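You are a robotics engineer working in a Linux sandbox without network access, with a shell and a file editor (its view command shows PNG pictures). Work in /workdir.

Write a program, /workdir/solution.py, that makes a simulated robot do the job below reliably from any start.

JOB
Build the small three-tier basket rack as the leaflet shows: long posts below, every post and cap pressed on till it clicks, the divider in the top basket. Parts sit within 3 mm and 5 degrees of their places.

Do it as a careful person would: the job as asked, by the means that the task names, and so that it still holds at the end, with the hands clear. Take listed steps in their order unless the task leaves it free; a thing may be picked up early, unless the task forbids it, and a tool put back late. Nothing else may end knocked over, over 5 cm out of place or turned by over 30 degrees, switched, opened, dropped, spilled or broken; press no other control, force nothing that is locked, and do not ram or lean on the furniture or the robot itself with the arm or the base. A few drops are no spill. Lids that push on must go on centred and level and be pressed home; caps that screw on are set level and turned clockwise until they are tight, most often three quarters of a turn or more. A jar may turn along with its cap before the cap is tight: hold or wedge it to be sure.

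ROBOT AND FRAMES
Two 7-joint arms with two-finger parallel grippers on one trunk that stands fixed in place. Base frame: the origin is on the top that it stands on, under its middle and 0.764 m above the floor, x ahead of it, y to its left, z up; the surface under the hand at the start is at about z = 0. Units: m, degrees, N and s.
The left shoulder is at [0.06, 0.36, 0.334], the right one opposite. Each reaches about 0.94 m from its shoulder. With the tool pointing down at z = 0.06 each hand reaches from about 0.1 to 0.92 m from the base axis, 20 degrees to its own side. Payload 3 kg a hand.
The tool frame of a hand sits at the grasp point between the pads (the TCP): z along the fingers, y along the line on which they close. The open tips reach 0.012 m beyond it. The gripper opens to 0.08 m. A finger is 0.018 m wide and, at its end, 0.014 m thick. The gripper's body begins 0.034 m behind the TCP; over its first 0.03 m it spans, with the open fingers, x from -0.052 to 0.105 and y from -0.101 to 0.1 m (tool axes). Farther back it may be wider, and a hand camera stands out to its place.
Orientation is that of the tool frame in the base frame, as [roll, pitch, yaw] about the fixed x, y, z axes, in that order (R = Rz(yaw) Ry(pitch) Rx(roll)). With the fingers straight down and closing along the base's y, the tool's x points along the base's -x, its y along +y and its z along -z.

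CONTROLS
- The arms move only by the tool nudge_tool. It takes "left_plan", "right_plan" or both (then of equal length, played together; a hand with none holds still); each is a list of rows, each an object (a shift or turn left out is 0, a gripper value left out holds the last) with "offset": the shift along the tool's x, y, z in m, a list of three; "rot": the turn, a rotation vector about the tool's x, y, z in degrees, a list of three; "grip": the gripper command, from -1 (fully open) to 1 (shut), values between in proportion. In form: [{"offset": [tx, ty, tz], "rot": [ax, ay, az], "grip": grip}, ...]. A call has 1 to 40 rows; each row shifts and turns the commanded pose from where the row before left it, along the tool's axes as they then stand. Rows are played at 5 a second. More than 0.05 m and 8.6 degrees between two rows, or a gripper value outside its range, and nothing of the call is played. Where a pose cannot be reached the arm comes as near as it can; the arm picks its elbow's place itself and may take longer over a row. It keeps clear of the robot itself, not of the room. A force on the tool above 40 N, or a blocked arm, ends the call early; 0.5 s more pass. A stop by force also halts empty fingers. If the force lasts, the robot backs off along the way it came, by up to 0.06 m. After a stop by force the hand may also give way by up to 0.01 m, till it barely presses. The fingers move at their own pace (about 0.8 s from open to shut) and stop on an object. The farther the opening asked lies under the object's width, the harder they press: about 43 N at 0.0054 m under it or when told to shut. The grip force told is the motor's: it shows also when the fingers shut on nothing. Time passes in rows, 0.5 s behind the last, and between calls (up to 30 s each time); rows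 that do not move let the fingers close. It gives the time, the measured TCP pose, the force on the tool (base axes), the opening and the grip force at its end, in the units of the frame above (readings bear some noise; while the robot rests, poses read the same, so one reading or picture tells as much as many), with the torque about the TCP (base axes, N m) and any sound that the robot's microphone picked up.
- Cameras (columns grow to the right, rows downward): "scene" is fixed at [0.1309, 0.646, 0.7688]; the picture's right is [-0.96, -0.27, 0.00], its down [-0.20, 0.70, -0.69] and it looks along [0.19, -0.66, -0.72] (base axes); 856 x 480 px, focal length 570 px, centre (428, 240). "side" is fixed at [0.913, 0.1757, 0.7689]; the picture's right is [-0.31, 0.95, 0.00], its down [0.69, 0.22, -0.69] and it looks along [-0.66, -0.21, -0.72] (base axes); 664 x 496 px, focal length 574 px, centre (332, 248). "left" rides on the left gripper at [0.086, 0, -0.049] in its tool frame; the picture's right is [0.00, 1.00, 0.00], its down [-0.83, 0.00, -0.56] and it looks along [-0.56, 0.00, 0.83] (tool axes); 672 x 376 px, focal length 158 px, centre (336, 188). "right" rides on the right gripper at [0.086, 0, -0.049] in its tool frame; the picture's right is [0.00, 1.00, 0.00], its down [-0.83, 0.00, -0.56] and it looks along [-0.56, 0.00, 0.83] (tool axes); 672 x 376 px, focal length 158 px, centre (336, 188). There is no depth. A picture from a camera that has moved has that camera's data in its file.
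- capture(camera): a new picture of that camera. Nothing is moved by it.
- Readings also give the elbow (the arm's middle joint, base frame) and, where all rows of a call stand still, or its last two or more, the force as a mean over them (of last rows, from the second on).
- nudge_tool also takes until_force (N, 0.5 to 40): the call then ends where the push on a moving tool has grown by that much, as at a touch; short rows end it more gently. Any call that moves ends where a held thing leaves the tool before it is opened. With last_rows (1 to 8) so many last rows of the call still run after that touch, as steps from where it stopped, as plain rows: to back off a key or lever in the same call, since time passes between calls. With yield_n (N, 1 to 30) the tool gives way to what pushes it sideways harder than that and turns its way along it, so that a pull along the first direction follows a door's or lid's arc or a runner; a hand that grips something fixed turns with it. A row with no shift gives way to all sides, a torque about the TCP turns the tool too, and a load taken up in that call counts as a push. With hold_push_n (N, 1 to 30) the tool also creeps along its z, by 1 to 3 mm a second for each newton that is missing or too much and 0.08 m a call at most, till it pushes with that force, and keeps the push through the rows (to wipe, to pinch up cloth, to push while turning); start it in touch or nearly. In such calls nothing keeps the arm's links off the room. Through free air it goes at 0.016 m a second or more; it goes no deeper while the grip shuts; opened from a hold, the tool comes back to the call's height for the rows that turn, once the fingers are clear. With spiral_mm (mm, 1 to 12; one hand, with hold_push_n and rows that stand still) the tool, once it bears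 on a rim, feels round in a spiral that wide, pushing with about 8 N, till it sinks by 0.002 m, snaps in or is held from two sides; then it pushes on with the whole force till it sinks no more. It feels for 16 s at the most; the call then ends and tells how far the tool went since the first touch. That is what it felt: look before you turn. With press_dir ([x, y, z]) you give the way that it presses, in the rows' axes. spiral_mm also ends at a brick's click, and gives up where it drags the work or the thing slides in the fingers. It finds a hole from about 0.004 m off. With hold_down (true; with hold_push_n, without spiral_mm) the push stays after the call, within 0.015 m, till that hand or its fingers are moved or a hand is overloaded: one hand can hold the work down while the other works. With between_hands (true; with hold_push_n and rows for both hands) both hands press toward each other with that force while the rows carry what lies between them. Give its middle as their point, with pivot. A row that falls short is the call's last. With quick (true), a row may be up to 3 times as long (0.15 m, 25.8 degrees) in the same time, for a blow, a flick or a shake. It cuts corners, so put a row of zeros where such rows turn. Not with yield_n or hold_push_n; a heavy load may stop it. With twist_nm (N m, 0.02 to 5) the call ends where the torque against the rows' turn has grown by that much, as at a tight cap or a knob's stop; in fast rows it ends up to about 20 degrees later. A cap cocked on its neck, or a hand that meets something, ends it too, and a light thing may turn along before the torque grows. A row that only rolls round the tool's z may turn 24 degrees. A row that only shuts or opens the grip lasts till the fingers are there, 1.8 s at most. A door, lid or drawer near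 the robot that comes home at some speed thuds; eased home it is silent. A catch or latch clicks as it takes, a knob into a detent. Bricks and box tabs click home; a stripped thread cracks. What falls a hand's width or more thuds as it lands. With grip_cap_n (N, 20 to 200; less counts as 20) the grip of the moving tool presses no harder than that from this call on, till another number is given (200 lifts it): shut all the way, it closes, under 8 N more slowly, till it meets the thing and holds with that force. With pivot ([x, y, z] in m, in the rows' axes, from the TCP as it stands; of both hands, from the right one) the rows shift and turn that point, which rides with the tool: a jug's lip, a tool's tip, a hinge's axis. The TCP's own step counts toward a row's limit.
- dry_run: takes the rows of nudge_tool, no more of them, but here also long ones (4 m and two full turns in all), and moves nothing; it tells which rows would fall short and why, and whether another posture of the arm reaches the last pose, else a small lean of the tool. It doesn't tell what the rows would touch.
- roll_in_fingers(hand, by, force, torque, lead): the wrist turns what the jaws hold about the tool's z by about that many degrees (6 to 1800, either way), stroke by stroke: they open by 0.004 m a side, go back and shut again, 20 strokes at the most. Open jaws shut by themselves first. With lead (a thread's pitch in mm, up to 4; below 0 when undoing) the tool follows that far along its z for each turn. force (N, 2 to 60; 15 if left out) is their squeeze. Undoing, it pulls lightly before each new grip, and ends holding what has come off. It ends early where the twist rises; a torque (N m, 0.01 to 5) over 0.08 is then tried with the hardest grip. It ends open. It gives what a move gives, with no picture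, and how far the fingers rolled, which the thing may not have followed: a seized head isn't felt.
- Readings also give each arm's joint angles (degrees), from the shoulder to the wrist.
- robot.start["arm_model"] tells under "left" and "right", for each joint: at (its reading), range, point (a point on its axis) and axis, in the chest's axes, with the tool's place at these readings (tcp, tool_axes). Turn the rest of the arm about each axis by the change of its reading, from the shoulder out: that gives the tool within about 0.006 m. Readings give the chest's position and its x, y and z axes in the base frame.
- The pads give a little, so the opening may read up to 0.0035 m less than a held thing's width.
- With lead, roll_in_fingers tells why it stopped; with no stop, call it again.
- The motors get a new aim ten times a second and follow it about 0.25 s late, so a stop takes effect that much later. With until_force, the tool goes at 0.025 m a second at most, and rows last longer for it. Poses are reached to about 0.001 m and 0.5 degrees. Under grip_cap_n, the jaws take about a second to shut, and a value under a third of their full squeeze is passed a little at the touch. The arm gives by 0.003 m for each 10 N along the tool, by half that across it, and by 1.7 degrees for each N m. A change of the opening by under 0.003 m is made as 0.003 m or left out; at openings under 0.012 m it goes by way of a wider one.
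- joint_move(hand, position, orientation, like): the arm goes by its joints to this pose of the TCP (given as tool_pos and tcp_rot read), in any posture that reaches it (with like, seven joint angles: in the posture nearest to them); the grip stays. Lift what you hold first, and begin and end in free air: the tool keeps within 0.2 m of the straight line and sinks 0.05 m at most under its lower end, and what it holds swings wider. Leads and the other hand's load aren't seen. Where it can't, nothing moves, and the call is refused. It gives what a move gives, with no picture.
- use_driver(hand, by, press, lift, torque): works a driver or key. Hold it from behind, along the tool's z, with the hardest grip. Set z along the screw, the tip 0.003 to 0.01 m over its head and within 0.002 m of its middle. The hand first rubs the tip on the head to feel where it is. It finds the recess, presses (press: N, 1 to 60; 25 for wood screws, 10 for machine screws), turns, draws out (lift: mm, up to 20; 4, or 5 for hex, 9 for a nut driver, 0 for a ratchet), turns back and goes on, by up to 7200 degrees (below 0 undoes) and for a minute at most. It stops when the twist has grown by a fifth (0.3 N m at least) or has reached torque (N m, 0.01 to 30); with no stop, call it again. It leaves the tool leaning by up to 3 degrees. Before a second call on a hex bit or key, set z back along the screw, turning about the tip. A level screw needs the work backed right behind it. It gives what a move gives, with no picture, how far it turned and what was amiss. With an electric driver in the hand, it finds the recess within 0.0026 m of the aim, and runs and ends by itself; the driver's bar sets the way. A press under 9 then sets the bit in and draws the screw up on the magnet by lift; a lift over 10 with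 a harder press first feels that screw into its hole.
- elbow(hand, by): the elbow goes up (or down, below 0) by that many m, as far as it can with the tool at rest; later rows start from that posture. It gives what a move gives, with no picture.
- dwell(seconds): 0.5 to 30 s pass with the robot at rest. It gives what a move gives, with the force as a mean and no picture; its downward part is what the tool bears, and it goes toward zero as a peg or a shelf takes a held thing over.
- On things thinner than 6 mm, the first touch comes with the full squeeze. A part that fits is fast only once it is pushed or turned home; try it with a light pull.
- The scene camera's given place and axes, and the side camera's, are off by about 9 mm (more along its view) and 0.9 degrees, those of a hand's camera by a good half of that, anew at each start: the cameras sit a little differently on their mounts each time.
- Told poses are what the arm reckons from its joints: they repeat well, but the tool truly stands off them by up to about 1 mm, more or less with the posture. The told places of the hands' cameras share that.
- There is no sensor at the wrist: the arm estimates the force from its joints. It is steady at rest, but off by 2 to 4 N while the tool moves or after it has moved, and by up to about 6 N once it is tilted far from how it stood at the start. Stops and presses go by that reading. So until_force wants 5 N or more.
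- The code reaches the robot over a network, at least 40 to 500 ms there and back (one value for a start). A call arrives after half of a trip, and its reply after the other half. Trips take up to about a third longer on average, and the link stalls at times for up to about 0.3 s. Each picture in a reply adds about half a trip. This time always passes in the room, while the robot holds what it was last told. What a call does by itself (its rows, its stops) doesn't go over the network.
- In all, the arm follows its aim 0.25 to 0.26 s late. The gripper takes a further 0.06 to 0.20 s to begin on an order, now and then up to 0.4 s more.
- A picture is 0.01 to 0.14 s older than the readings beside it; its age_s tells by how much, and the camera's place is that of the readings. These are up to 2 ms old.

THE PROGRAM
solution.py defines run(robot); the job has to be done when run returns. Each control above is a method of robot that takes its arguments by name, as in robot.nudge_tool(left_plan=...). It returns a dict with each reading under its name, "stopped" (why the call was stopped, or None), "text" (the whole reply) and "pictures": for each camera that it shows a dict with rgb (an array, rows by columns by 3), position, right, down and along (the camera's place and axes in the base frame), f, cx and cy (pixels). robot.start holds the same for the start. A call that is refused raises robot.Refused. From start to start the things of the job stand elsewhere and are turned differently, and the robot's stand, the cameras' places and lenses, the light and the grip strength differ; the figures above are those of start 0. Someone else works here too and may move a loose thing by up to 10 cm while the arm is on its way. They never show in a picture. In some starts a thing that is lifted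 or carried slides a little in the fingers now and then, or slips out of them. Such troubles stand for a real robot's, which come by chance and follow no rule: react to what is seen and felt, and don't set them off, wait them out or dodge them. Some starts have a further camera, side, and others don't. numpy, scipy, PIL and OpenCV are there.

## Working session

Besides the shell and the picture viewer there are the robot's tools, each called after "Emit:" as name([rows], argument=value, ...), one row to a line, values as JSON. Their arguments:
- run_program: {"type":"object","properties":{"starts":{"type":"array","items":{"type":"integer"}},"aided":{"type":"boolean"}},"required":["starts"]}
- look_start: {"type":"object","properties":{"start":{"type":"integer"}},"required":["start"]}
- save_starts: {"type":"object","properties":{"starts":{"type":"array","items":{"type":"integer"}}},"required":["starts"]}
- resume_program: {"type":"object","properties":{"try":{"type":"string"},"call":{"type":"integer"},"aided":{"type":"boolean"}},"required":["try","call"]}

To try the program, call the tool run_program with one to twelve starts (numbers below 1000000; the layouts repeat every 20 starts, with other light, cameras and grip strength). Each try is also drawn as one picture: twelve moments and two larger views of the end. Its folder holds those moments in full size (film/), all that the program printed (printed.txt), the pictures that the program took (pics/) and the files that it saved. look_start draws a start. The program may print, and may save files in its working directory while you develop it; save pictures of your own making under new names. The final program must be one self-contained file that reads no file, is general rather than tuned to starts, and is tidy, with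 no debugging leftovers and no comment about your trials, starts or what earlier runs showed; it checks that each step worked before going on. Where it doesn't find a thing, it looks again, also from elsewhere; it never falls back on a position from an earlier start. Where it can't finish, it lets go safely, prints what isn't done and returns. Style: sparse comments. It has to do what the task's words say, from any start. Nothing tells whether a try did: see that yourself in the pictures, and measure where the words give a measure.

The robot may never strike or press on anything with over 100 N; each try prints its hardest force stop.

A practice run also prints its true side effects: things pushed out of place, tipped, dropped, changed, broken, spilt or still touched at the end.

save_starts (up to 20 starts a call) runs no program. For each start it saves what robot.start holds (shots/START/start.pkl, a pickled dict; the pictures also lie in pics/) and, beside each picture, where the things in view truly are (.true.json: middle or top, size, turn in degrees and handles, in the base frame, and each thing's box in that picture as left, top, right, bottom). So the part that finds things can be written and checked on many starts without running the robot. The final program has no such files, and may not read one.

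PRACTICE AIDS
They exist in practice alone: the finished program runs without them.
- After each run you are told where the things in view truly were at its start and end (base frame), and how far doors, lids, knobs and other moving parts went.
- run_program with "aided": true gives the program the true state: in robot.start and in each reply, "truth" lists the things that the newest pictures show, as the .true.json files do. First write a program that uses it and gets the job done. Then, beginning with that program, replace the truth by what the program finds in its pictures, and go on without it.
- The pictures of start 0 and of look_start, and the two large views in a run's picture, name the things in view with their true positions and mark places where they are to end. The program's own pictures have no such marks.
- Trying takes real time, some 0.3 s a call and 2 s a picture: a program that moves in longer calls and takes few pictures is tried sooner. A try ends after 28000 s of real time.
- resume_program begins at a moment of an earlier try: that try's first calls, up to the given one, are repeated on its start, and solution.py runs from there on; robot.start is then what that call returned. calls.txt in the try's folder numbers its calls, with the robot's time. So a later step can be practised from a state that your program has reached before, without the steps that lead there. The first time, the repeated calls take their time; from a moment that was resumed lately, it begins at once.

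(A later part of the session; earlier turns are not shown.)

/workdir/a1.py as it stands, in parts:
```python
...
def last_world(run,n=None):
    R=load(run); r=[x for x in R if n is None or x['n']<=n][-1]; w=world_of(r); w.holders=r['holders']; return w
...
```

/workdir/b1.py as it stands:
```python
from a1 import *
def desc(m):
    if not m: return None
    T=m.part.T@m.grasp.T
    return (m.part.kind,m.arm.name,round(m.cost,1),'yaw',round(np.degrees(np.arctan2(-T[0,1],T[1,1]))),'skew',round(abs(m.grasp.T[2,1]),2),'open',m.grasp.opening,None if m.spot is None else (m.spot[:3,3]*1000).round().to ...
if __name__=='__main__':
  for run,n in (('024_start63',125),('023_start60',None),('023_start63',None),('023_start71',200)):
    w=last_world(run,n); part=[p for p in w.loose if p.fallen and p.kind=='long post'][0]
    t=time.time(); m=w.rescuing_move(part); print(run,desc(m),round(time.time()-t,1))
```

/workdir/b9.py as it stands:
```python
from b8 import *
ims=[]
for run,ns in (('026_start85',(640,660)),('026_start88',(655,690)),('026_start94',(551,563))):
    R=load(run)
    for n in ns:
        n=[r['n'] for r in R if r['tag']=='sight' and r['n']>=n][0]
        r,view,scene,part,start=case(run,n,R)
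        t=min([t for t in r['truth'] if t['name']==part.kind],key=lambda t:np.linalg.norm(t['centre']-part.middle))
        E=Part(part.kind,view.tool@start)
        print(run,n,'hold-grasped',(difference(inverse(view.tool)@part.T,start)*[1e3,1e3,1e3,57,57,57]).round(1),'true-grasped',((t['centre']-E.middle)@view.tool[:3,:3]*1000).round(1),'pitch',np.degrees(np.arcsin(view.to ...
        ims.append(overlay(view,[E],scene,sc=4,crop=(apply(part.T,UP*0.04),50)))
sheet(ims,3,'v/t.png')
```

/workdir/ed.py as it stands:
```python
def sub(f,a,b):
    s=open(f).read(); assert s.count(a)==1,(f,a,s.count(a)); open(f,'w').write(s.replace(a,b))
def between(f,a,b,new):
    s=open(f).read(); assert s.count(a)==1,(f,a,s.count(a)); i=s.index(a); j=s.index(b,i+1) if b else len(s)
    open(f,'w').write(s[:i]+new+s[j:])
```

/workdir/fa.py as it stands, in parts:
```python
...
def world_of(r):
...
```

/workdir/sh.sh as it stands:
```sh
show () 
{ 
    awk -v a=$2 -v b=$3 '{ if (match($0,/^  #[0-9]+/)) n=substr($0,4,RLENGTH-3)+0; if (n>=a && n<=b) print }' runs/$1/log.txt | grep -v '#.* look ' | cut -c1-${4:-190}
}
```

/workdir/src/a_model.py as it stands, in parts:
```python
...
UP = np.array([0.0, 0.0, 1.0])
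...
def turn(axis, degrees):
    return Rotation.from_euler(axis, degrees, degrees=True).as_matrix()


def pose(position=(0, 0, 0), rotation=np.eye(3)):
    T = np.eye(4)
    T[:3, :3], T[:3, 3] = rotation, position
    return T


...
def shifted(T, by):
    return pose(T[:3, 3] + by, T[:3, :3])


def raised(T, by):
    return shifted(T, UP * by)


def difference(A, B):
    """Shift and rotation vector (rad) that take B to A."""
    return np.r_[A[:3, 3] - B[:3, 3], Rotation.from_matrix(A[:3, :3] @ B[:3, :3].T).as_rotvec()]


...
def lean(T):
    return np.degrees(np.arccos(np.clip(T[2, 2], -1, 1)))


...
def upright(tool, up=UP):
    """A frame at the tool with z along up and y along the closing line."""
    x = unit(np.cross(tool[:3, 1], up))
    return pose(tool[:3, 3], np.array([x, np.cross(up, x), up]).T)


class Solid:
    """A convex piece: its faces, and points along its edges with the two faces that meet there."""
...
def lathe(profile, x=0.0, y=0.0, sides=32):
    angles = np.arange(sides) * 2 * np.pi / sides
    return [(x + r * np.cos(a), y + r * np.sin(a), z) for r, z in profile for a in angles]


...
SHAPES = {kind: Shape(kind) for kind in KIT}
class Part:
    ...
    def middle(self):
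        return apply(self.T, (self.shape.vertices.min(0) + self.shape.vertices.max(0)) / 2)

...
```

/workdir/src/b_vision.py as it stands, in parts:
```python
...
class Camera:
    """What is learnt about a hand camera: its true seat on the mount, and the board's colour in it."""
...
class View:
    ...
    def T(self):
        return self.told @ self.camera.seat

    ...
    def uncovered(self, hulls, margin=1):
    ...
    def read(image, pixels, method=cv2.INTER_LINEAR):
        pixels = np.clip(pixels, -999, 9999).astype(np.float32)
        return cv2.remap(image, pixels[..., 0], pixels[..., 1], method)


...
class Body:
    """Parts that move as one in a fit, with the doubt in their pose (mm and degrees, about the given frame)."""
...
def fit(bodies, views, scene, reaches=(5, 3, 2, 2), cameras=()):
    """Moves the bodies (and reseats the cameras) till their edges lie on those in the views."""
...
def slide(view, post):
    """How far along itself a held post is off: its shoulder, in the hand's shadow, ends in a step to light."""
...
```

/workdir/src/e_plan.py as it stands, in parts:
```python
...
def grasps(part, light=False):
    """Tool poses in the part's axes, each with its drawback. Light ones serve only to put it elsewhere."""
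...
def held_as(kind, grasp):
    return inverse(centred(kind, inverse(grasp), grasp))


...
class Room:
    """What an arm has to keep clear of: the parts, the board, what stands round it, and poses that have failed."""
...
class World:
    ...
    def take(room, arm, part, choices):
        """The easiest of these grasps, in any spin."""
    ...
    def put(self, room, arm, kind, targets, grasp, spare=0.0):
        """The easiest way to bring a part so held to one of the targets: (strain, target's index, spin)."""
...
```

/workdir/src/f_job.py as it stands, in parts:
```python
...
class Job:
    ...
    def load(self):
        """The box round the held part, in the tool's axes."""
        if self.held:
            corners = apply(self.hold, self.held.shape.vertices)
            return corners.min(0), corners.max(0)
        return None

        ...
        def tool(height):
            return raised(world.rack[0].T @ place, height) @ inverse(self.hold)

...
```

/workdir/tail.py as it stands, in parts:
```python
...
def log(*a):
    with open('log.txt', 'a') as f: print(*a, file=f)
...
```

View /workdir/v/t.png

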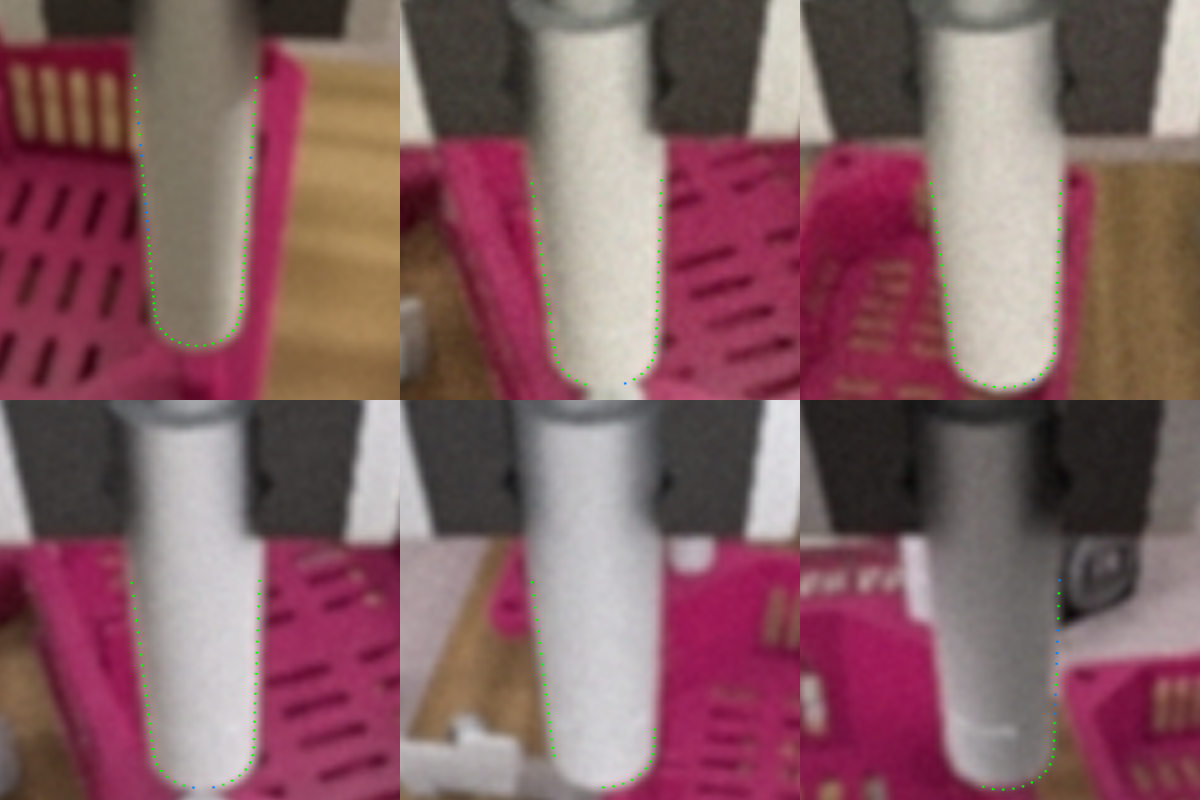

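```bash
cd /workdir; cat > b8.py <<'EOF'
from b1 import *
import glob, json
_P={}
def view_at(run,r):
    if run not in _P:
        fs=[f for f in glob.glob(f'runs/{run}/pics/*.json') if '/000_' not in f and 'true' not in f]
        _P[run]=[(f,json.load(open(f))) for f in fs]
    f,d=min(_P[run],key=lambda fd:np.linalg.norm(fd[1]['position']-r['told'][:3,3])+np.linalg.norm(fd[1]['along']-r['told'][:3,2]))
    c=Camera(); c.seat=r['seat'].copy(); c.wood=r['wood']; d=dict(d,rgb=np.array(Image.open(f[:-4]+'png').convert('RGB')))
    v=View(d,c,r['opening']); v.n=r['n']; return v
def case(run,n,R):
    i=[k for k,r in enumerate(R) if r['tag']=='sight' and r['n']==n][0]; r=R[i]; v=view_at(run,r)
    parts=[Part(k,T) for k,T,where in r['parts']]; held=[p for p,x in zip(parts,r['parts']) if x[2]=='held'][0]
    g=[x for x in R[:i] if x['tag'] in ('take','hand_over')][-1]['hold']
    return r,v,parts,held,g
EOF
python3 b9.py 0 | tail -2; . ./sh.sh; show 026_start85 600 650 130 | grep -v "rack\|F\[" | head -0; show 026_start85 598 640 150 | cut -c1-110
```

```text
026_start94 551 hold-grasped [1.8 0.1 4.2 0.3 4.4 0.1] true-grasped [-0.3  0.5  0.5] pitch 29.0 slide -0.0014
026_start94 563 hold-grasped [ 2.7 -0.   5.   0.6  5.8  0.3] true-grasped [-0.   1.   0.6] pitch 26.0 slide -0.0014
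  #598 t855 l8 [ 260.1 -146.9  309.2] F[-1.5 -1.9 -3.1] w14.6   
  #599 t859 l14 [255.3 106.2 310.8] F[-0.1 -1.6 -1.1] w14.6  [ 44 -19   5 140   6  89   8] 
  #600 t860 l2 [255.4 105.6 298.5] F[-1.2 -1.4  0.1] w14.6   
  sight hold change [ 1.2  0.1 -1.   0.   0.2  0. ]
  rack [313.4  18.9  60.2] 90.5 lean 0.2 share 0.78 views 1
  #602 t861 l3 [256.8 105.9 230.8] F[-1.3 -1.9 -2.3] w14.6   
  sight hold change [ 0.3 -0.1 -0.5  0.1 -0.3  0.1]
  rack [312.9  18.9  60.2] 90.5 lean 0.1 share 0.81 views 1
  #604 t862 l1 [257.  106.4 223.5] F[-0.6 -1.6 -2.5] w14.6   
  #605 t863 l1 [257.6 105.6 217.2] F[-1.8 -1.4 -1.1] w14.6   
  #606 t864 l1 [257.7 105.5 217.2] F[-0.4 -2.  -1.1] w14.6   
  #607 t864 l1 [257.3 106.5 217.1] F[ 0.4 -2.1 -1.1] w14.6   
  #608 t865 l1 [257.2 106.5 217.2] F[-0.7 -2.4 -1. ] w14.6   
  #609 t866 l1 [257.8 105.5 216.9] F[-1.9 -2.1 -2.5] w14.6   
  #610 t867 l1 [256.9 106.3 216.7] F[-0.7 -1.5 -1.5] w14.6   
  #611 t867 l1 [257.6 105.6 217.5] F[-0.7 -2.7 -0.6] w14.6   
  #612 t871 l14 [257.2 106.  209.2] F[-1.2 -1.4 -1.1] w14.6 u6  
  sight hold change [ 0.1  0.2 -0.4 -0.1 -0.3 -0.1]
  rack [313.6  18.2  60.2] 90.2 lean 3.4 share 0.88 views 1
  #614 t872 l5 [257.8 105.2 229.7] F[-0.7 -1.1 -2.2] w14.6   
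  #615 t874 l2 [256.1 113.6 224.1] F[-1.7 -3.5 -0.1] w14.6   
  sight hold change [ 1.3 -0.2 -1.3  0.  -0.6  0. ]
  rack [313.   18.6  60.1] 90.5 lean 0.2 share 0.80 views 1
  #617 t875 l1 [258.1 104.8 220.6] F[-1.3 -2.1 -1. ] w14.6   
  #618 t875 l1 [259.  105.5 215.4] F[-1.6 -2.6  0.1] w14.6   
  #619 t876 l1 [258.2 104.9 215.2] F[-0.2 -2.9  0.4] w14.6   
  #620 t878 l14 [258.6 104.8 213.7] F[-0.8 -3.  -0.2] w14.6 u6  stopped in row 6 (left hand): the force on the
  #621 t879 l5 [258.5 104.6 233. ] F[-1.9 -1.2 -2.2] w14.6   
  #622 t880 l2 [258.8 104.5 226.9] F[-1.2 -1.8 -0.2] w14.6   
  sight hold change [-1.2  0.2  1.3 -0.   0.8 -0. ]
  rack [312.6  19.3  60.2] 90.6 lean 0.0 share 0.73 views 1
  #624 t882 l1 [258.1 105.3 224.1] F[-1.5 -1.4 -0.9] w14.6   
  #625 t882 l1 [257.9 105.6 215.9] F[-2.  -2.7 -1. ] w14.6   
  #626 t883 l1 [259.  104.9 217.3] F[-2.  -2.  -0.5] w14.6   
  #627 t884 l1 [258.  106.  217.1] F[-2.2 -0.8 -0.5] w14.6   
  #628 t884 l1 [259.  105.1 217. ] F[-0.7 -2.4  0.1] w14.6   
  #629 t885 l1 [258.2 105.8 217.2] F[-1.8 -1.4 -1.8] w14.6   
  #630 t886 l1 [258.8 105.  217.1] F[-2.3 -1.4 -1.8] w14.6   
  #631 t887 l1 [258.5 105.8 216.1] F[-1.4 -1.  -0.8] w14.6   
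  #632 t889 l14 [258.4 105.8 214.1] F[-0.8 -1.1  0.7] w14.6 u6  stopped in row 7 (left hand): the force on the
  #633 t890 l5 [258.5 105.5 234.4] F[-0.1 -1.4 -1.4] w14.6   
  #634 t891 l2 [257.8 106.3 229.7] F[ 0.1 -2.  -0.2] w14.6   
  sight hold change [ 0.3  0.1 -0.2 -0.1 -0.2 -0.1]
  rack [312.9  18.8  60. ] 90.6 lean 0.1 share 0.78 views 1
  #636 t892 l1 [256.2 106.2 222.4] F[-1.6 -0.9  0.7] w14.6   
  #637 t893 l1 [257.2 107.  217.1] F[-0.4 -1.4 -1.9] w14.6   
  #638 t894 l1 [257.2 106.8 215.6] F[-1.3 -2.1 -1.2] w14.6   
  #639 t895 l1 [256.4 106.4 216.8] F[-1.7 -1.6 -0.1] w14.6   
  #640 t895 l1 [256.5 106.5 216.7] F[-2.  -1.6 -0.1] w14.6   
```

View /workdir/v/t.png

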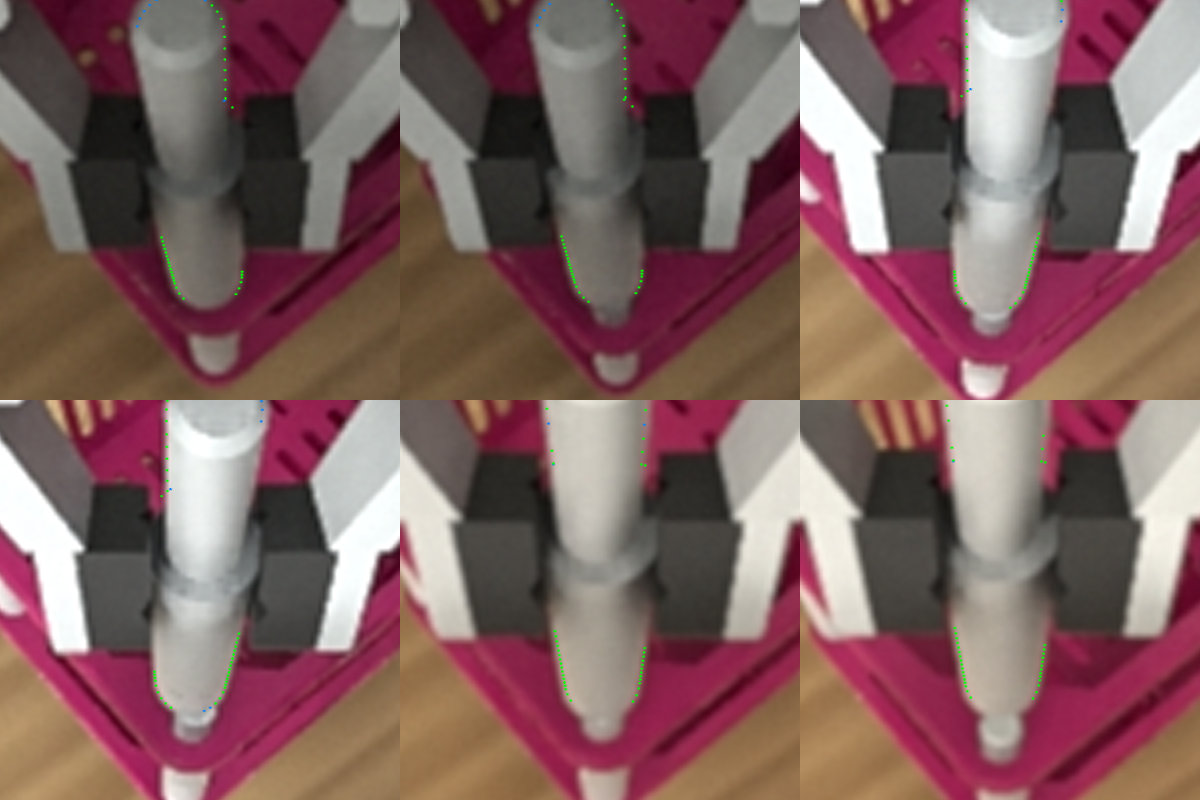

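```bash
cd /workdir; grep -H "^take short post" runs/026_*/log.txt | grep "pitch 30" | cut -c6-120; cat > b11.py <<'EOF'
from b8 import *
for run,n in (('026_start85',588),('026_start88',619),('026_start94',536)):
    w=last_world(run,n); kind,slots=w.to_do[0]; targets=[w.rack[0].T@T for T in slots]
    print(run,kind,len(slots))
    for part in sorted([p for p in w.loose if p.kind==kind],key=lambda p:-p.middle[1])[:2]:
        room=w.room(part)
        for arm in w.arms:
            out=[]
            for g in sorted(grasps(part),key=lambda g:g.T[2,0])[2:-2]:
                m=w.take(room,arm,part,[g]); pitch=np.degrees(np.arcsin(g.T[2,0]))
                out.append(f'{pitch:.0f}:{m.cost-g.drawback:.1f}+{w.put(room,arm,kind,targets,held_as(kind,m.grasp.T))[0] if np.isfinite(m.cost) else 0:.1f}')
            print('  ',(part.middle*1000).round(),arm.name,*out)
EOF
python3 b11.py 0
```

```text
026_start85/log.txt:take short post [ 260.3 -146.4   49.8] left cost 3.5 yaw -140 pitch 30 lean 0 open 32
026_start88/log.txt:take short post [ 259.1 -146.5   50.5] left cost 3.6 yaw -140 pitch 30 lean 0 open 32
026_start89/log.txt:take short post [ 259.3 -144.8   51.5] left cost 3.6 yaw -140 pitch 30 lean 0 open 32
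026_start91/log.txt:take short post [ 262.2 -136.8   50.6] left cost 3.6 yaw -140 pitch 30 lean 0 open 32
026_start92/log.txt:take short post [ 260.2 -145.5   49.7] left cost 3.5 yaw -140 pitch 30 lean 0 open 32
026_start94/log.txt:take short post [ 257.7 -138.8   51. ] left cost 3.7 yaw -140 pitch 30 lean 0 open 32
026_start95/log.txt:take short post [ 251.  -143.    50.8] left cost 3.7 yaw -130 pitch 30 lean 0 open 32
026_start85 short post 2
   [259. -70. 191.] left -30:0.1+0.4 -20:0.0+0.4 -10:0.0+0.4 0:0.0+0.3 10:0.0+0.3 20:0.0+0.2 30:0.0+0.1
   [259. -70. 191.] right -30:0.3+0.4 -20:0.3+0.4 -10:0.5+0.4 0:0.5+0.3 10:0.2+0.2 20:0.1+0.1 30:0.0+0.1
   [ 260. -146.   50.] left -30:0.3+0.7 -20:0.7+0.8 -10:inf+0.0 0:inf+0.0 10:inf+0.0 20:inf+0.0 30:0.6+0.1
   [ 260. -146.   50.] right -30:inf+0.0 -20:inf+0.0 -10:inf+0.0 0:inf+0.0 10:inf+0.0 20:inf+0.0 30:inf+0.0
026_start88 short post 2
   [258. -69. 191.] left -30:0.1+0.4 -20:0.0+0.4 -10:0.0+0.4 0:0.0+0.3 10:0.0+0.3 20:0.0+0.2 30:0.0+0.1
   [258. -69. 191.] right -30:0.3+0.4 -20:0.3+0.4 -10:0.4+0.4 0:0.5+0.3 10:0.2+0.2 20:0.1+0.1 30:0.0+0.1
   [ 259. -146.   50.] left -30:0.3+0.7 -20:0.6+0.8 -10:inf+0.0 0:inf+0.0 10:inf+0.0 20:inf+0.0 30:0.6+0.1
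   [ 259. -146.   50.] right -30:inf+0.0 -20:inf+0.0 -10:inf+0.0 0:inf+0.0 10:inf+0.0 20:inf+0.0 30:inf+0.0
026_start94 short post 2
   [256. -64. 191.] left -30:0.1+0.4 -20:0.0+0.4 -10:0.0+0.4 0:0.0+0.3 10:0.0+0.3 20:0.0+0.2 30:0.0+0.1
   [256. -64. 191.] right -30:0.3+0.4 -20:0.3+0.4 -10:0.4+0.4 0:0.5+0.3 10:0.2+0.2 20:0.1+0.1 30:0.0+0.1
   [ 258. -139.   51.] left -30:0.3+0.7 -20:0.7+0.8 -10:inf+0.0 0:inf+0.0 10:inf+0.0 20:inf+0.0 30:0.7+0.1
   [ 258. -139.   51.] right -30:inf+0.0 -20:inf+0.0 -10:inf+0.0 0:inf+0.0 10:inf+0.0 20:inf+0.0 30:inf+0.0
```

```bash
cd /workdir; cat > b11.py <<'EOF'
from b8 import *
for run in ('026_start85','026_start88','026_start94','026_start87','026_start93'):
  R=load(run)
  for kind in ('long post','short post'):
    r=[r for r in R if r['to_do'][0][0]==kind and len(r['to_do'][0][1])==4 and r['tag']=='take' and any(k==kind and x=='held' for k,T,x in r['parts'])][0]
    r=R[[i for i,x in enumerate(R) if x is r][0]-1]
    w=world_of(r); w.holders=r['holders']
    while w.to_do[0][0]!=kind: w.to_do.pop(0)
    slots=w.to_do[0][1]; targets=[w.rack[0].T@T for T in slots]
    print(run,kind,len(slots))
    for part in sorted([p for p in w.loose if p.kind==kind],key=lambda p:np.linalg.norm(p.middle-w.rack[0].middle)):
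        room=w.room(part); out=[]
        full=Room(w.board,[p for p in w.parts if p is not part and p.kind!=kind]+[Part(kind,T) for T in targets],w.holders)
        for arm in w.arms:
            m=w.take(room,arm,part,grasps(part)); m2=w.take(full,arm,part,grasps(part))
            out.append(f'{arm.name} {m.cost:.1f}@{np.degrees(np.arcsin(m.grasp.T[2,0])) if m.grasp else 0:.0f} later {m2.cost:.1f}')
        print('  ',(part.middle*1000).round(),*out)
EOF
python3 b11.py 0
```

```text
Traceback (most recent call last):
  File "/workdir/b11.py", line 5, in <module>
    r=[r for r in R if r['to_do'][0][0]==kind and len(r['to_do'][0][1])==4 and r['tag']=='take' and any(k==kind and x=='held' for k,T,x in r['parts'])][0]
                       ~~~~~~~~~~^^^
IndexError: list index out of range
```

```bash
cd /workdir; sed -i "s/r=\[r for r in R if r\['to_do'\]\[0\]/r=[r for r in R if r['to_do'] and r['to_do'][0]/" b11.py; python3 b11.py 0
```

```text
026_start85 long post 4
   [261. 185.  60.] left 1.8@20 later 2.8 right 0.2@0 later 0.6
   [260. 235.  60.] left 3.5@45 later 2.3 right 0.3@0 later 0.0
   [260. 285.  60.] left 3.6@45 later 2.5 right 0.3@0 later 0.0
   [260. 336.  60.] left 3.0@45 later 2.7 right 0.3@0 later 0.0
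026_start85 short post 4
   [ 260. -146.   50.] left 1.9@-10 later 1.6 right inf@0 later 3.3
   [ 260. -197.   50.] left 0.3@0 later 0.7 right 3.4@30 later 2.1
   [ 260. -247.   50.] left 0.3@0 later 0.0 right 3.6@30 later 2.3
   [ 260. -297.   50.] left 0.2@0 later 0.0 right 4.4@45 later 2.5
026_start88 long post 4
   [260. 185.  60.] left 1.8@20 later 2.8 right 0.2@0 later 0.6
   [260. 235.  60.] left 3.6@45 later 2.3 right 0.3@0 later 0.0
   [260. 285.  60.] left 3.6@45 later 2.5 right 0.3@0 later 0.0
   [260. 336.  60.] left 3.0@45 later 2.7 right 0.3@0 later 0.0
026_start88 short post 4
   [ 259. -146.   50.] left 1.8@0 later 1.5 right inf@0 later 3.3
   [ 259. -197.   50.] left 0.3@0 later 0.7 right 3.4@30 later 2.1
   [ 259. -247.   51.] left 0.3@0 later 0.0 right 3.7@30 later 2.3
   [ 259. -297.   51.] left 0.2@0 later 0.0 right 4.3@45 later 2.5
026_start94 long post 4
   [257. 191.  61.] left 1.9@20 later 3.0 right 0.2@0 later 0.6
   [257. 241.  61.] left 3.6@45 later 2.4 right 0.3@0 later 0.0
   [257. 291.  61.] left 3.6@45 later 2.5 right 0.3@0 later 0.0
   [256. 341.  60.] left 3.0@45 later 2.8 right 0.5@0 later 0.0
026_start94 short post 4
   [ 258. -139.   51.] left 1.9@-10 later 1.6 right inf@0 later 3.4
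   [ 256. -190.   51.] left 0.4@0 later 0.8 right 3.6@20 later 2.2
   [ 258. -239.   51.] left 0.3@0 later 0.0 right 4.0@30 later 2.2
   [ 260. -288.   51.] left 0.2@0 later 0.0 right 3.9@30 later 2.5
026_start87 long post 4
   [254. 104.  61.] left 1.1@10 later 1.6 right 0.2@0 later 0.6
   [253. 154.  61.] left 3.3@30 later 1.6 right 0.3@0 later 0.0
   [253. 204.  61.] left 3.5@45 later 2.0 right 0.3@0 later 0.0
   [252. 255.  60.] left 2.9@45 later 2.4 right 0.3@0 later 0.0
026_start87 short post 4
   [ 255. -225.   51.] left 2.0@-10 later 1.6 right inf@0 later 5.4
   [ 256. -275.   51.] left 0.5@0 later 1.1 right 4.0@30 later 3.3
   [ 256. -325.   50.] left 0.5@0 later 0.3 right 4.0@45 later 3.2
   [ 255. -377.   50.] left 0.6@0 later 0.0 right 4.2@45 later 3.2
026_start93 long post 4
   [261.  96.  61.] left 1.0@10 later 1.4 right 0.2@0 later 0.6
   [260. 146.  60.] left 2.5@10 later 1.4 right 0.3@0 later 0.0
   [258. 196.  60.] left 3.5@45 later 1.9 right 0.3@0 later 0.0
   [258. 246.  60.] left 2.9@45 later 2.3 right 0.2@0 later 0.0
026_start93 short post 4
   [ 265. -233.   51.] left 1.9@-10 later 1.6 right inf@0 later 4.9
   [ 265. -283.   50.] left 0.5@0 later 0.9 right 3.8@30 later 2.8
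   [ 266. -333.   50.] left 0.3@0 later 0.4 right 4.1@45 later 3.1
   [ 267. -382.   50.] left 0.3@0 later 0.0 right 4.2@45 later 3.1
```

```bash
cd /workdir; cat > b12.py <<'EOF'
from b8 import *
for run,lo,hi in (('026_start85',598,720),('026_start88',630,730),('026_start89',0,0)):
    R=load(run)
    for r in R:
        if r['tag']=='sight' and lo<=r['n']<=hi:
            r,v,parts,held,g=case(run,r['n'],R)
            t=min([t for t in r['truth'] if t['name']==held.kind],key=lambda t:np.linalg.norm(t['centre']-held.middle))
            b=min([t for t in r['truth'] if t['name']=='long post'],key=lambda t:np.linalg.norm(t['centre']-held.middle))
            B=min([p for p in parts if p.kind=='long post'],key=lambda p:np.linalg.norm(p.middle-held.middle))
            U=upright(v.tool)[:3,:3]; E=Part(held.kind,v.tool@g)
            if held.middle[2]<0.23: print(r['n'],'z',round(held.T[2,3]*1000),'true off',((np.array(t['centre'])-b['centre'])@U*1000).round(1)[:2],'tilts',t.get('tilt',0),b.get('tilt',0),'| est foot',((held.T[:3,3]-B.middle)@U*1000).round(1)[:2],'est mid',((held.middle-B.middle)@U*1000).round(1)[:2],'lean',round(lean(held.T),1),'| grasped mid',((E.middle-B.middle)@U*1000).round(1)[:2],'| rack err',((B.middle-b['centre'])@U*1000).round(1)[:2])
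EOF
python3 b12.py 0
```

```text
603 z 179 true off [0. 0.] tilts 0 0 | est foot [-1.  -0.5] est mid [-1.  -0.8] lean 0.4 | grasped mid [-0.4 -0.8] | rack err [1.5 0.4]
613 z 158 true off [0.8 0.6] tilts 0 0 | est foot [-0.2  0.3] est mid [-0.4 -0.1] lean 0.6 | grasped mid [ 0.3 -0.2] | rack err [1.1 0.1]
616 z 175 true off [-4.5  5.4] tilts 3 0 | est foot [-3.8  1.5] est mid [-5.9  2.5] lean 3.3 | grasped mid [-4.   2.4] | rack err [0.1 2.3]
623 z 176 true off [2.2 0.5] tilts 1 0 | est foot [ 0.7 -0.1] est mid [ 1.2 -0.2] lean 0.6 | grasped mid [ 1.9 -0.3] | rack err [1.4 0. ]
635 z 179 true off [0.1 1.4] tilts 0 0 | est foot [0.2 0.7] est mid [0.1 0.3] lean 0.6 | grasped mid [1.1 0.2] | rack err [0.7 0.2]
645 z 157 true off [0.8 0.6] tilts 1 0 | est foot [-1.   0.5] est mid [-1.   0.4] lean 0.1 | grasped mid [-0.1  0.3] | rack err [ 1.8 -0.7]
648 z 176 true off [-1.2  2.9] tilts 2 0 | est foot [-1.4  0.8] est mid [-2.8  1.3] lean 2.1 | grasped mid [-1.   1.2] | rack err [1.2 0.6]
660 z 176 true off [2.2 0.5] tilts 1 0 | est foot [0.2 0.5] est mid [0.5 0.4] lean 0.4 | grasped mid [1.1 0.3] | rack err [ 1.8 -0.5]
672 z 178 true off [ 1.4 -0.1] tilts 0 0 | est foot [ 0.2 -0.2] est mid [ 0.1 -0.2] lean 0.1 | grasped mid [ 0.9 -0.4] | rack err [ 1.2 -0.2]
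685 z 178 true off [0.8 0.6] tilts 0 0 | est foot [-0.   0.4] est mid [-0.1  0.4] lean 0.0 | grasped mid [0.6 0.3] | rack err [ 1.5 -0.4]
690 z 158 true off [0. 0.] tilts 0 0 | est foot [-2.4  0.2] est mid [-2.6  0.2] lean 0.3 | grasped mid [-2. -0.] | rack err [ 2.8 -0.4]
716 z 179 true off [0. 0.] tilts 0 0 | est foot [0.2 0. ] est mid [0.2 0. ] lean 0.0 | grasped mid [ 0.5 -0.1] | rack err [1.5 1. ]
634 z 177 true off [-1.4  0.1] tilts 2 0 | est foot [-0.1 -0.1] est mid [-0.4  0.2] lean 0.6 | grasped mid [-1.5  0.4] | rack err [ 1.  -1.6]
638 z 161 true off [-1.4  0.1] tilts 1 0 | est foot [ 0.2 -0.3] est mid [-0.8 -0.3] lean 1.3 | grasped mid [-0.8 -0.2] | rack err [ 0.3 -1.5]
641 z 173 true off [-1.9  2.3] tilts 2 0 | est foot [0.1 0.1] est mid [-0.6  0.9] lean 1.4 | grasped mid [-1.2  1. ] | rack err [ 0.1 -0.7]
645 z 160 true off [-1.4  0.1] tilts 1 0 | est foot [-0.7 -0.1] est mid [-1.1 -0.2] lean 0.7 | grasped mid [-1.1 -0.1] | rack err [ 0.5 -1.6]
648 z 174 true off [-2.1  0.9] tilts 1 0 | est foot [ 0.2 -0.2] est mid [0.2 0. ] lean 0.4 | grasped mid [-1.   0.2] | rack err [-0.1 -0.7]
652 z 159 true off [0. 0.] tilts 1 0 | est foot [ 0.9 -0.4] est mid [ 0.2 -0.3] lean 1.0 | grasped mid [ 0.1 -0.2] | rack err [ 0.1 -1.3]
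655 z 174 true off [-1.3  1.5] tilts 1 0 | est foot [0.9 0.3] est mid [1.1 0.5] lean 0.4 | grasped mid [-0.   0.6] | rack err [-0.2 -0.9]
665 z 161 true off [-2.8  0.3] tilts 1 0 | est foot [-1.6 -0.3] est mid [-2.3 -0.2] lean 1.1 | grasped mid [-2.3 -0.1] | rack err [ 1.  -1.1]
668 z 174 true off [-0.6  0.8] tilts 1 0 | est foot [ 0.6 -0.6] est mid [ 0.5 -0.3] lean 0.4 | grasped mid [-0.2 -0.3] | rack err [ 0.7 -0.7]
678 z 158 true off [-0.6  0.8] tilts 1 0 | est foot [-0.1  1. ] est mid [0.3 1.1] lean 0.6 | grasped mid [-0.7  1.2] | rack err [ 0.6 -1.6]
681 z 174 true off [-2.7  1.7] tilts 3 0 | est foot [0.7 0.6] est mid [-0.1  1.3] lean 1.4 | grasped mid [-1.3  1.3] | rack err [-0.4 -0.6]
688 z 158 true off [-1.5 -1.3] tilts 2 0 | est foot [ 0.2 -0.7] est mid [-0.4 -0.6] lean 0.8 | grasped mid [-1.1 -0.6] | rack err [ 0.7 -1.9]
691 z 174 true off [-1.9  2.3] tilts 3 0 | est foot [1.7 0.8] est mid [0.6 1.3] lean 1.7 | grasped mid [-0.7  1.4] | rack err [ 0.1 -1. ]
700 z 177 true off [-1.4  0.1] tilts 1 0 | est foot [-0.4  0.1] est mid [-0.7  0.2] lean 0.5 | grasped mid [-1.4  0.3] | rack err [ 0.7 -1.9]
```

```bash
cd /workdir; cat > b13.py <<'EOF'
from b8 import *
import re
rows=[]
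for d in sorted(glob.glob('runs/02[3-6]_*')):
    run=d.split('/')[-1]
    try: R=load(run); L=open(d+'/log.txt').read().splitlines()
    except Exception: continue
    S={r['n']:r for r in R if r['tag']=='sight'}
    clear=None
    for i,l in enumerate(L):
        if l.startswith('  rack'): prev,clear=clear,float(l.split('share')[1].split()[0])
        if re.search(r' [lr]14 .* u6',l) and 'stopped' not in l and 'look' in L[i+1] and L[i+3].startswith('  rack'):
            n=int(L[i+1].split()[0][1:]); r=S.get(n)
            if not r or not r['truth']: continue
            kind=[k for k,T,x in r['parts'] if x=='held'][0]
            tt=max([t.get('tilt',0) for t in r['truth'] if t['name']=='small footed basket'],default=-1)
            nxt=L[i+4]; ok='u5' in nxt or 'let_go' in nxt or re.search(r' [lr]1 ',nxt) is not None
            rows.append((run,n,kind,tt,float(L[i+3].split('lean')[1].split()[0]),float(L[i+3].split('share')[1].split()[0]),clear,ok))
pickle.dump(rows,open('v/entries.pkl','wb'))
print(len(rows),Counter((r[2],r[7]) for r in rows))
for r in rows:
    if not r[7] or r[3]>1 or r[4]>2: print(*r)
EOF
python3 b13.py 0
```

```text
343 Counter({('long post', True): 140, ('short post', True): 95, ('cap', True): 79, ('short post', False): 14, ('divider', True): 11, ('long post', False): 3, ('divider', False): 1})
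024_start63 204 long post 0 0.5 0.77 0.76 False
024_start66 227 long post 55 1.3 0.13 0.79 False
024_start69 225 long post 37 2.3 0.22 0.83 False
025_start78 946 divider 0 0.2 0.57 0.64 False
026_start85 613 short post 0 3.4 0.88 0.81 False
026_start85 645 short post 0 2.0 0.86 0.78 False
026_start85 690 short post 0 2.1 0.85 0.8 False
026_start86 620 short post 0 0.3 0.7 0.67 False
026_start88 638 short post 0 1.6 0.81 0.75 False
026_start88 645 short post 0 1.1 0.8 0.74 False
026_start88 652 short post 0 1.1 0.8 0.71 False
026_start88 665 short post 0 1.0 0.8 0.72 False
026_start88 678 short post 0 1.6 0.83 0.76 False
026_start88 688 short post 0 1.8 0.82 0.77 False
026_start92 507 short post 0 0.4 0.86 0.83 False
026_start92 532 short post 0 0.5 0.85 0.85 False
026_start92 550 short post 0 0.3 0.85 0.84 False
026_start94 613 short post 0 0.2 0.7 0.73 False
```

```bash
cd /workdir; cat > b14.py <<'EOF'
from b8 import *
rows=pickle.load(open('v/held_rows.pkl','rb'))
rng=np.random.default_rng(0)
good=[r for r in rows if r[0][:3] in ('025','026') and abs(r[4]-r[5])<3 and abs(r[6][2])<8]
hard=[r for r in good if abs(r[3])>1.5]; easy=[r for r in good if abs(r[3])<=1.5]
pick=hard+[easy[i] for i in rng.permutation(len(easy))[:70]]
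out=[]; cache={}
for row in sorted(pick,key=lambda r:r[0]):
    run,n=row[:2]
    if run not in cache: cache={run:load(run)}
    r,v,parts,held,g=case(run,n,cache[run])
    t=min([t for t in r['truth'] if t['name']==held.kind],key=lambda t:np.linalg.norm(t['centre']-held.middle))
    out.append((run,n,dict(position=v.told[:3,3],right=v.told[:3,0],down=v.told[:3,1],along=v.told[:3,2],f=v.f,cx=v.centre[0]+.5,cy=v.centre[1]+.5,rgb=v.rgb.astype(np.uint8)),r['seat'],r['wood'],r['opening'],r['parts'],g,np.array(t['centre'])))
print(len(hard),len(out)); pickle.dump(out,open('v/held_set.pkl','wb'))
EOF
python3 b14.py 0; cat > b15.py <<'EOF'
from b1 import *
S=pickle.load(open('v/held_set.pkl','rb'))
def items(step=1):
    for run,n,d,seat,wood,op,ps,g,c in S[::step]:
        cam=Camera(); cam.seat=seat; cam.wood=wood; v=View(d,cam,op)
        parts=[Part(k,T) for k,T,w in ps]; held=[p for p,x in zip(parts,ps) if x[2]=='held'][0]
        yield run,n,v,parts,held,g,c
def evaluate(f,swings=(0,),step=1):
    for s in swings:
        E=[]; t=time.time()
        for run,n,v,parts,held,g,c in items(step):
            G=Part(held.kind,v.tool@g); true=raised(G.T,(c-G.middle)[2])
            held.T=v.tool@pose(rotation=turn('y',s))@g; f(v,held,parts)
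            d=difference(held.T,true); U=upright(v.tool)[:3,:3]
            E.append(np.r_[d[:3]@U*1000,np.degrees(d[3:]@U)[1],np.degrees(np.arcsin(v.tool[2,0]))])
        E=np.array(E); ok=abs(E[:,3])<3
        for name,m in (('flat',E[:,4]<20),('steep',E[:,4]>=20)):
            print(f'swing {s} {name} n{m.sum()} wrong {(~ok&m).sum()} mean',E[ok&m,:4].mean(0).round(2),'sd',E[ok&m,:4].std(0).round(2),'|x|>1.5:',(abs(E[ok&m,0])>1.5).sum(),'|z|>2.5:',(abs(E[ok&m,2])>2.5).sum(),f'{time.time()-t:.0f}s')
if __name__=='__main__':
    evaluate(fit_held); evaluate(fit_held,(15,-15),4)
EOF
python3 b15.py 0
```

```text
33 103
swing 0 flat n86 wrong 9 mean [ 0.35 -0.   -0.08 -0.37] sd [1.08 0.42 1.02 0.94] |x|>1.5: 11 |z|>2.5: 3 18s
swing 0 steep n17 wrong 4 mean [-0.26  0.08  0.21  0.53] sd [0.77 0.2  2.65 0.95] |x|>1.5: 1 |z|>2.5: 4 18s
swing 15 flat n22 wrong 20 mean [-1.43 -0.25  1.99 -0.33] sd [2.43 0.11 1.69 1.73] |x|>1.5: 1 |z|>2.5: 1 5s
swing 15 steep n4 wrong 3 mean [-0.86 -0.09  3.49 -1.84] sd [0. 0. 0. 0.] |x|>1.5: 0 |z|>2.5: 1 5s
swing -15 flat n22 wrong 18 mean [-0.82  0.01  0.52  0.29] sd [0.4  0.38 0.55 0.93] |x|>1.5: 0 |z|>2.5: 0 7s
swing -15 steep n4 wrong 1 mean [-0.34  0.01  0.18 -0.82] sd [0.51 0.14 1.02 0.76] |x|>1.5: 0 |z|>2.5: 0 7s
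```

```bash
cd /workdir; cat > b16.py <<'EOF'
from b15 import *
def mk(doubt,loops=2,reaches=(8,5,3,2),dead=0.0):
    def f(view,part,scene):
        for _ in range(loops):
            s=slide(view,part)
            part.T=part.T@pose(UP*(s if s<-dead or not dead else 0))
            fit([Body([part],doubt,upright(view.tool,part.T[:3,2]))],[view],scene,reaches)
    return f
def none(view,part,scene): pass
for name,f in (('none',none),('1.5',mk((0.5,0.5,0.2,0.3,1.5,0.01))),('0.6',mk((0.5,0.5,0.2,0.3,0.6,0.01))),('0.6 x1',mk((0.5,0.5,0.2,0.3,0.6,0.01),1)),('0.6 x1 short',mk((0.5,0.5,0.2,0.3,0.6,0.01),1,(4,3,2))),('0.3 x1 short',mk((0.3,0.5,0.2,0.3,0.3,0.01),1,(4,3,2))),('0.3 x1 short dead',mk((0.3,0.5,0.2,0.3,0.3,0.01),1,(4,3,2),0.0015))):
    print(name); evaluate(f)
EOF
python3 b16.py 0
```

```text
none
swing 0 flat n86 wrong 0 mean [0.  0.  0.3 0. ] sd [0.   0.   0.58 0.  ] |x|>1.5: 0 |z|>2.5: 0 4s
swing 0 steep n17 wrong 0 mean [0.   0.   0.72 0.  ] sd [0.   0.   1.04 0.  ] |x|>1.5: 0 |z|>2.5: 1 4s
1.5
swing 0 flat n86 wrong 0 mean [ 0.34 -0.01 -0.07 -0.37] sd [1.03 0.42 0.97 0.9 ] |x|>1.5: 11 |z|>2.5: 3 10s
swing 0 steep n17 wrong 0 mean [-0.19  0.11 -0.07  0.58] sd [0.69 0.19 2.38 0.84] |x|>1.5: 1 |z|>2.5: 4 10s
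0.6
swing 0 flat n86 wrong 0 mean [ 0.34 -0.01 -0.11 -0.25] sd [1.02 0.42 1.08 0.54] |x|>1.5: 6 |z|>2.5: 3 9s
swing 0 steep n17 wrong 0 mean [-0.05  0.1  -0.03  0.37] sd [0.67 0.19 2.48 0.51] |x|>1.5: 2 |z|>2.5: 4 9s
0.6 x1
swing 0 flat n86 wrong 0 mean [ 0.28  0.   -0.14 -0.2 ] sd [0.74 0.37 0.81 0.37] |x|>1.5: 3 |z|>2.5: 2 7s
swing 0 steep n17 wrong 0 mean [-0.06  0.1   0.33  0.25] sd [0.37 0.16 1.9  0.27] |x|>1.5: 0 |z|>2.5: 1 7s
0.6 x1 short
swing 0 flat n86 wrong 0 mean [ 0.28  0.   -0.14 -0.2 ] sd [0.74 0.37 0.81 0.37] |x|>1.5: 3 |z|>2.5: 2 6s
swing 0 steep n17 wrong 0 mean [-0.06  0.11  0.33  0.25] sd [0.37 0.16 1.9  0.27] |x|>1.5: 0 |z|>2.5: 1 6s
0.3 x1 short
swing 0 flat n86 wrong 0 mean [ 0.15  0.   -0.11 -0.1 ] sd [0.47 0.37 0.88 0.14] |x|>1.5: 2 |z|>2.5: 2 6s
swing 0 steep n17 wrong 0 mean [0.02 0.11 0.34 0.08] sd [0.23 0.16 1.89 0.12] |x|>1.5: 0 |z|>2.5: 1 6s
0.3 x1 short dead
swing 0 flat n86 wrong 0 mean [ 0.04 -0.    0.23 -0.04] sd [0.29 0.37 0.59 0.15] |x|>1.5: 0 |z|>2.5: 0 6s
swing 0 steep n17 wrong 0 mean [-0.07  0.12  0.27  0.04] sd [0.25 0.16 0.87 0.13] |x|>1.5: 0 |z|>2.5: 0 6s
```

```bash
cd /workdir; cat > b14.py <<'EOF'
from b8 import *
out=[]
for d in sorted(glob.glob('runs/02[56]_*')):
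    run=d.split('/')[-1]; R=load(run); seen=False
    for i,r in enumerate(R):
        if r['tag']=='take': seen=False
        if r['tag']!='sight' or seen or not r['truth']: continue
        h=[(k,T) for k,T,x in r['parts'] if x=='held'][0]
        if h[0]!='short post' or not 0.168<h[1][2,3]<0.19 or r['hold'][2,2]>-0.8: continue
        r,v,parts,held,g=case(run,r['n'],R)
        near=lambda name:np.array(min([t for t in r['truth'] if t['name']==name],key=lambda t:np.linalg.norm(t['centre']-held.middle))['centre'])
        c,b=near('short post'),near('long post')
        if np.linalg.norm((c-b)[:2])>0.008: continue
        seen=True
        rack=[p for p,x in zip(parts,r['parts']) if x[2]=='rack']
        free=v.free.copy(); v.free=free*v.uncovered(held.hulls,4)
        fit([Body(rack,(4,4,0.75,0.25,0.25,2))],[v],parts,(5,3,2,2))
        B=min([p for p in rack if p.kind=='long post'],key=lambda p:np.linalg.norm(p.middle-held.middle))
        ps=[(p.kind,p.T,x[2]) for p,x in zip(parts,r['parts'])]
        out.append((run,r['n'],dict(position=v.told[:3,3],right=v.told[:3,0],down=v.told[:3,1],along=v.told[:3,2],f=v.f,cx=v.centre[0]+.5,cy=v.centre[1]+.5,rgb=v.rgb.astype(np.uint8)),r['seat'],r['wood'],r['opening'],ps,g,c-b+B.middle))
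print(len(out)); pickle.dump(out,open('v/held_set.pkl','wb'))
EOF
python3 b14.py 0; python3 - <<'EOF'
from ed import *
sub('b15.py','true=raised(G.T,(c-G.middle)[2])','true=shifted(G.T,c-G.middle)')
EOF
python3 b16.py 0
```

```text
96
none
swing 0 flat n85 wrong 0 mean [0.18 0.04 0.27 0.  ] sd [0.67 0.54 0.69 0.  ] |x|>1.5: 3 |z|>2.5: 0 4s
swing 0 steep n11 wrong 0 mean [-0.08  0.19  0.43  0.  ] sd [0.5  0.4  0.89 0.  ] |x|>1.5: 0 |z|>2.5: 0 4s
1.5
swing 0 flat n85 wrong 0 mean [ 0.88 -0.04 -0.14 -0.78] sd [0.7  0.55 0.61 0.51] |x|>1.5: 15 |z|>2.5: 0 9s
swing 0 steep n11 wrong 0 mean [-0.07  0.13  0.09  0.13] sd [0.55 0.42 1.52 0.73] |x|>1.5: 0 |z|>2.5: 1 9s
0.6
swing 0 flat n85 wrong 0 mean [ 0.89 -0.03 -0.27 -0.52] sd [0.7  0.55 0.6  0.34] |x|>1.5: 15 |z|>2.5: 0 9s
swing 0 steep n11 wrong 0 mean [-0.03  0.13  0.06  0.04] sd [0.6  0.42 1.54 0.55] |x|>1.5: 0 |z|>2.5: 1 9s
0.6 x1
swing 0 flat n85 wrong 0 mean [ 0.71 -0.04 -0.22 -0.37] sd [0.68 0.53 0.61 0.23] |x|>1.5: 10 |z|>2.5: 0 7s
swing 0 steep n11 wrong 0 mean [-0.04  0.16  0.24  0.03] sd [0.51 0.41 0.96 0.32] |x|>1.5: 0 |z|>2.5: 0 7s
0.6 x1 short
swing 0 flat n85 wrong 0 mean [ 0.72 -0.04 -0.22 -0.37] sd [0.68 0.53 0.61 0.23] |x|>1.5: 10 |z|>2.5: 0 6s
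swing 0 steep n11 wrong 0 mean [-0.04  0.16  0.24  0.03] sd [0.51 0.41 0.96 0.32] |x|>1.5: 0 |z|>2.5: 0 6s
0.3 x1 short
swing 0 flat n85 wrong 0 mean [ 0.47 -0.04 -0.19 -0.16] sd [0.66 0.53 0.61 0.1 ] |x|>1.5: 8 |z|>2.5: 0 6s
swing 0 steep n11 wrong 0 mean [-0.07  0.16  0.23  0.  ] sd [0.51 0.41 0.95 0.12] |x|>1.5: 0 |z|>2.5: 0 6s
0.3 x1 short dead
swing 0 flat n85 wrong 0 mean [ 0.3  -0.03  0.25 -0.09] sd [0.64 0.53 0.67 0.11] |x|>1.5: 3 |z|>2.5: 0 6s
swing 0 steep n11 wrong 0 mean [-0.11  0.17  0.43 -0.03] sd [0.55 0.41 0.84 0.1 ] |x|>1.5: 0 |z|>2.5: 0 6s
```

```bash
cd /workdir; cat > b17.py <<'EOF'
from b15 import *
def mk(doubt,loops=2,reaches=(8,5,3,2),dead=0.0):
    def f(view,part,scene):
        for _ in range(loops):
            s=slide(view,part)
            part.T=part.T@pose(UP*(s if s<-dead or not dead else 0))
            fit([Body([part],doubt,upright(view.tool,part.T[:3,2]))],[view],scene,reaches)
    return f
for c in (0.0008,0.0015):
    sh=SHAPES['short post']; sh.solids[0]=Solid(lathe([(0.008-c,0),(0.008,c),(0.008,0.058)]))
    for name,f in (('1.5 x1',mk((0.5,0.5,0.2,0.3,1.5,0.01),1)),('1.5 x1 dead',mk((0.5,0.5,0.2,0.3,1.5,0.01),1,dead=0.0015)),('0.3 x1 short dead',mk((0.3,0.5,0.2,0.3,0.3,0.01),1,(4,3,2),0.0015))):
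        print(c,name); evaluate(f)
EOF
python3 b17.py 0
```

```text
0.0008 1.5 x1
swing 0 flat n85 wrong 0 mean [ 0.27 -0.02 -0.24 -0.15] sd [0.71 0.53 0.61 0.46] |x|>1.5: 5 |z|>2.5: 0 7s
swing 0 steep n11 wrong 0 mean [-0.28  0.15  0.23  0.22] sd [0.47 0.42 0.97 0.45] |x|>1.5: 0 |z|>2.5: 0 7s
0.0008 1.5 x1 dead
swing 0 flat n85 wrong 0 mean [-0.13 -0.02  0.22  0.16] sd [0.72 0.54 0.67 0.52] |x|>1.5: 6 |z|>2.5: 0 6s
swing 0 steep n11 wrong 0 mean [-0.29  0.16  0.44  0.09] sd [0.51 0.42 0.87 0.32] |x|>1.5: 0 |z|>2.5: 0 6s
0.0008 0.3 x1 short dead
swing 0 flat n85 wrong 0 mean [ 0.03 -0.02  0.2   0.05] sd [0.64 0.54 0.67 0.11] |x|>1.5: 2 |z|>2.5: 0 6s
swing 0 steep n11 wrong 0 mean [-0.18  0.17  0.43  0.01] sd [0.55 0.42 0.84 0.09] |x|>1.5: 0 |z|>2.5: 0 6s
0.0015 1.5 x1
swing 0 flat n85 wrong 0 mean [-0.3  -0.02 -0.25  0.36] sd [0.71 0.54 0.62 0.48] |x|>1.5: 6 |z|>2.5: 0 7s
swing 0 steep n11 wrong 0 mean [-0.45  0.15  0.23  0.36] sd [0.47 0.43 0.97 0.46] |x|>1.5: 0 |z|>2.5: 0 7s
0.0015 1.5 x1 dead
swing 0 flat n85 wrong 0 mean [-0.7  -0.02  0.22  0.68] sd [0.73 0.54 0.67 0.54] |x|>1.5: 9 |z|>2.5: 0 7s
swing 0 steep n11 wrong 0 mean [-0.46  0.16  0.44  0.23] sd [0.51 0.43 0.87 0.31] |x|>1.5: 0 |z|>2.5: 0 7s
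0.0015 0.3 x1 short dead
swing 0 flat n85 wrong 0 mean [-0.19 -0.01  0.15  0.15] sd [0.66 0.54 0.67 0.1 ] |x|>1.5: 3 |z|>2.5: 0 6s
swing 0 steep n11 wrong 0 mean [-0.24  0.17  0.43  0.04] sd [0.55 0.42 0.84 0.09] |x|>1.5: 0 |z|>2.5: 0 6s
```

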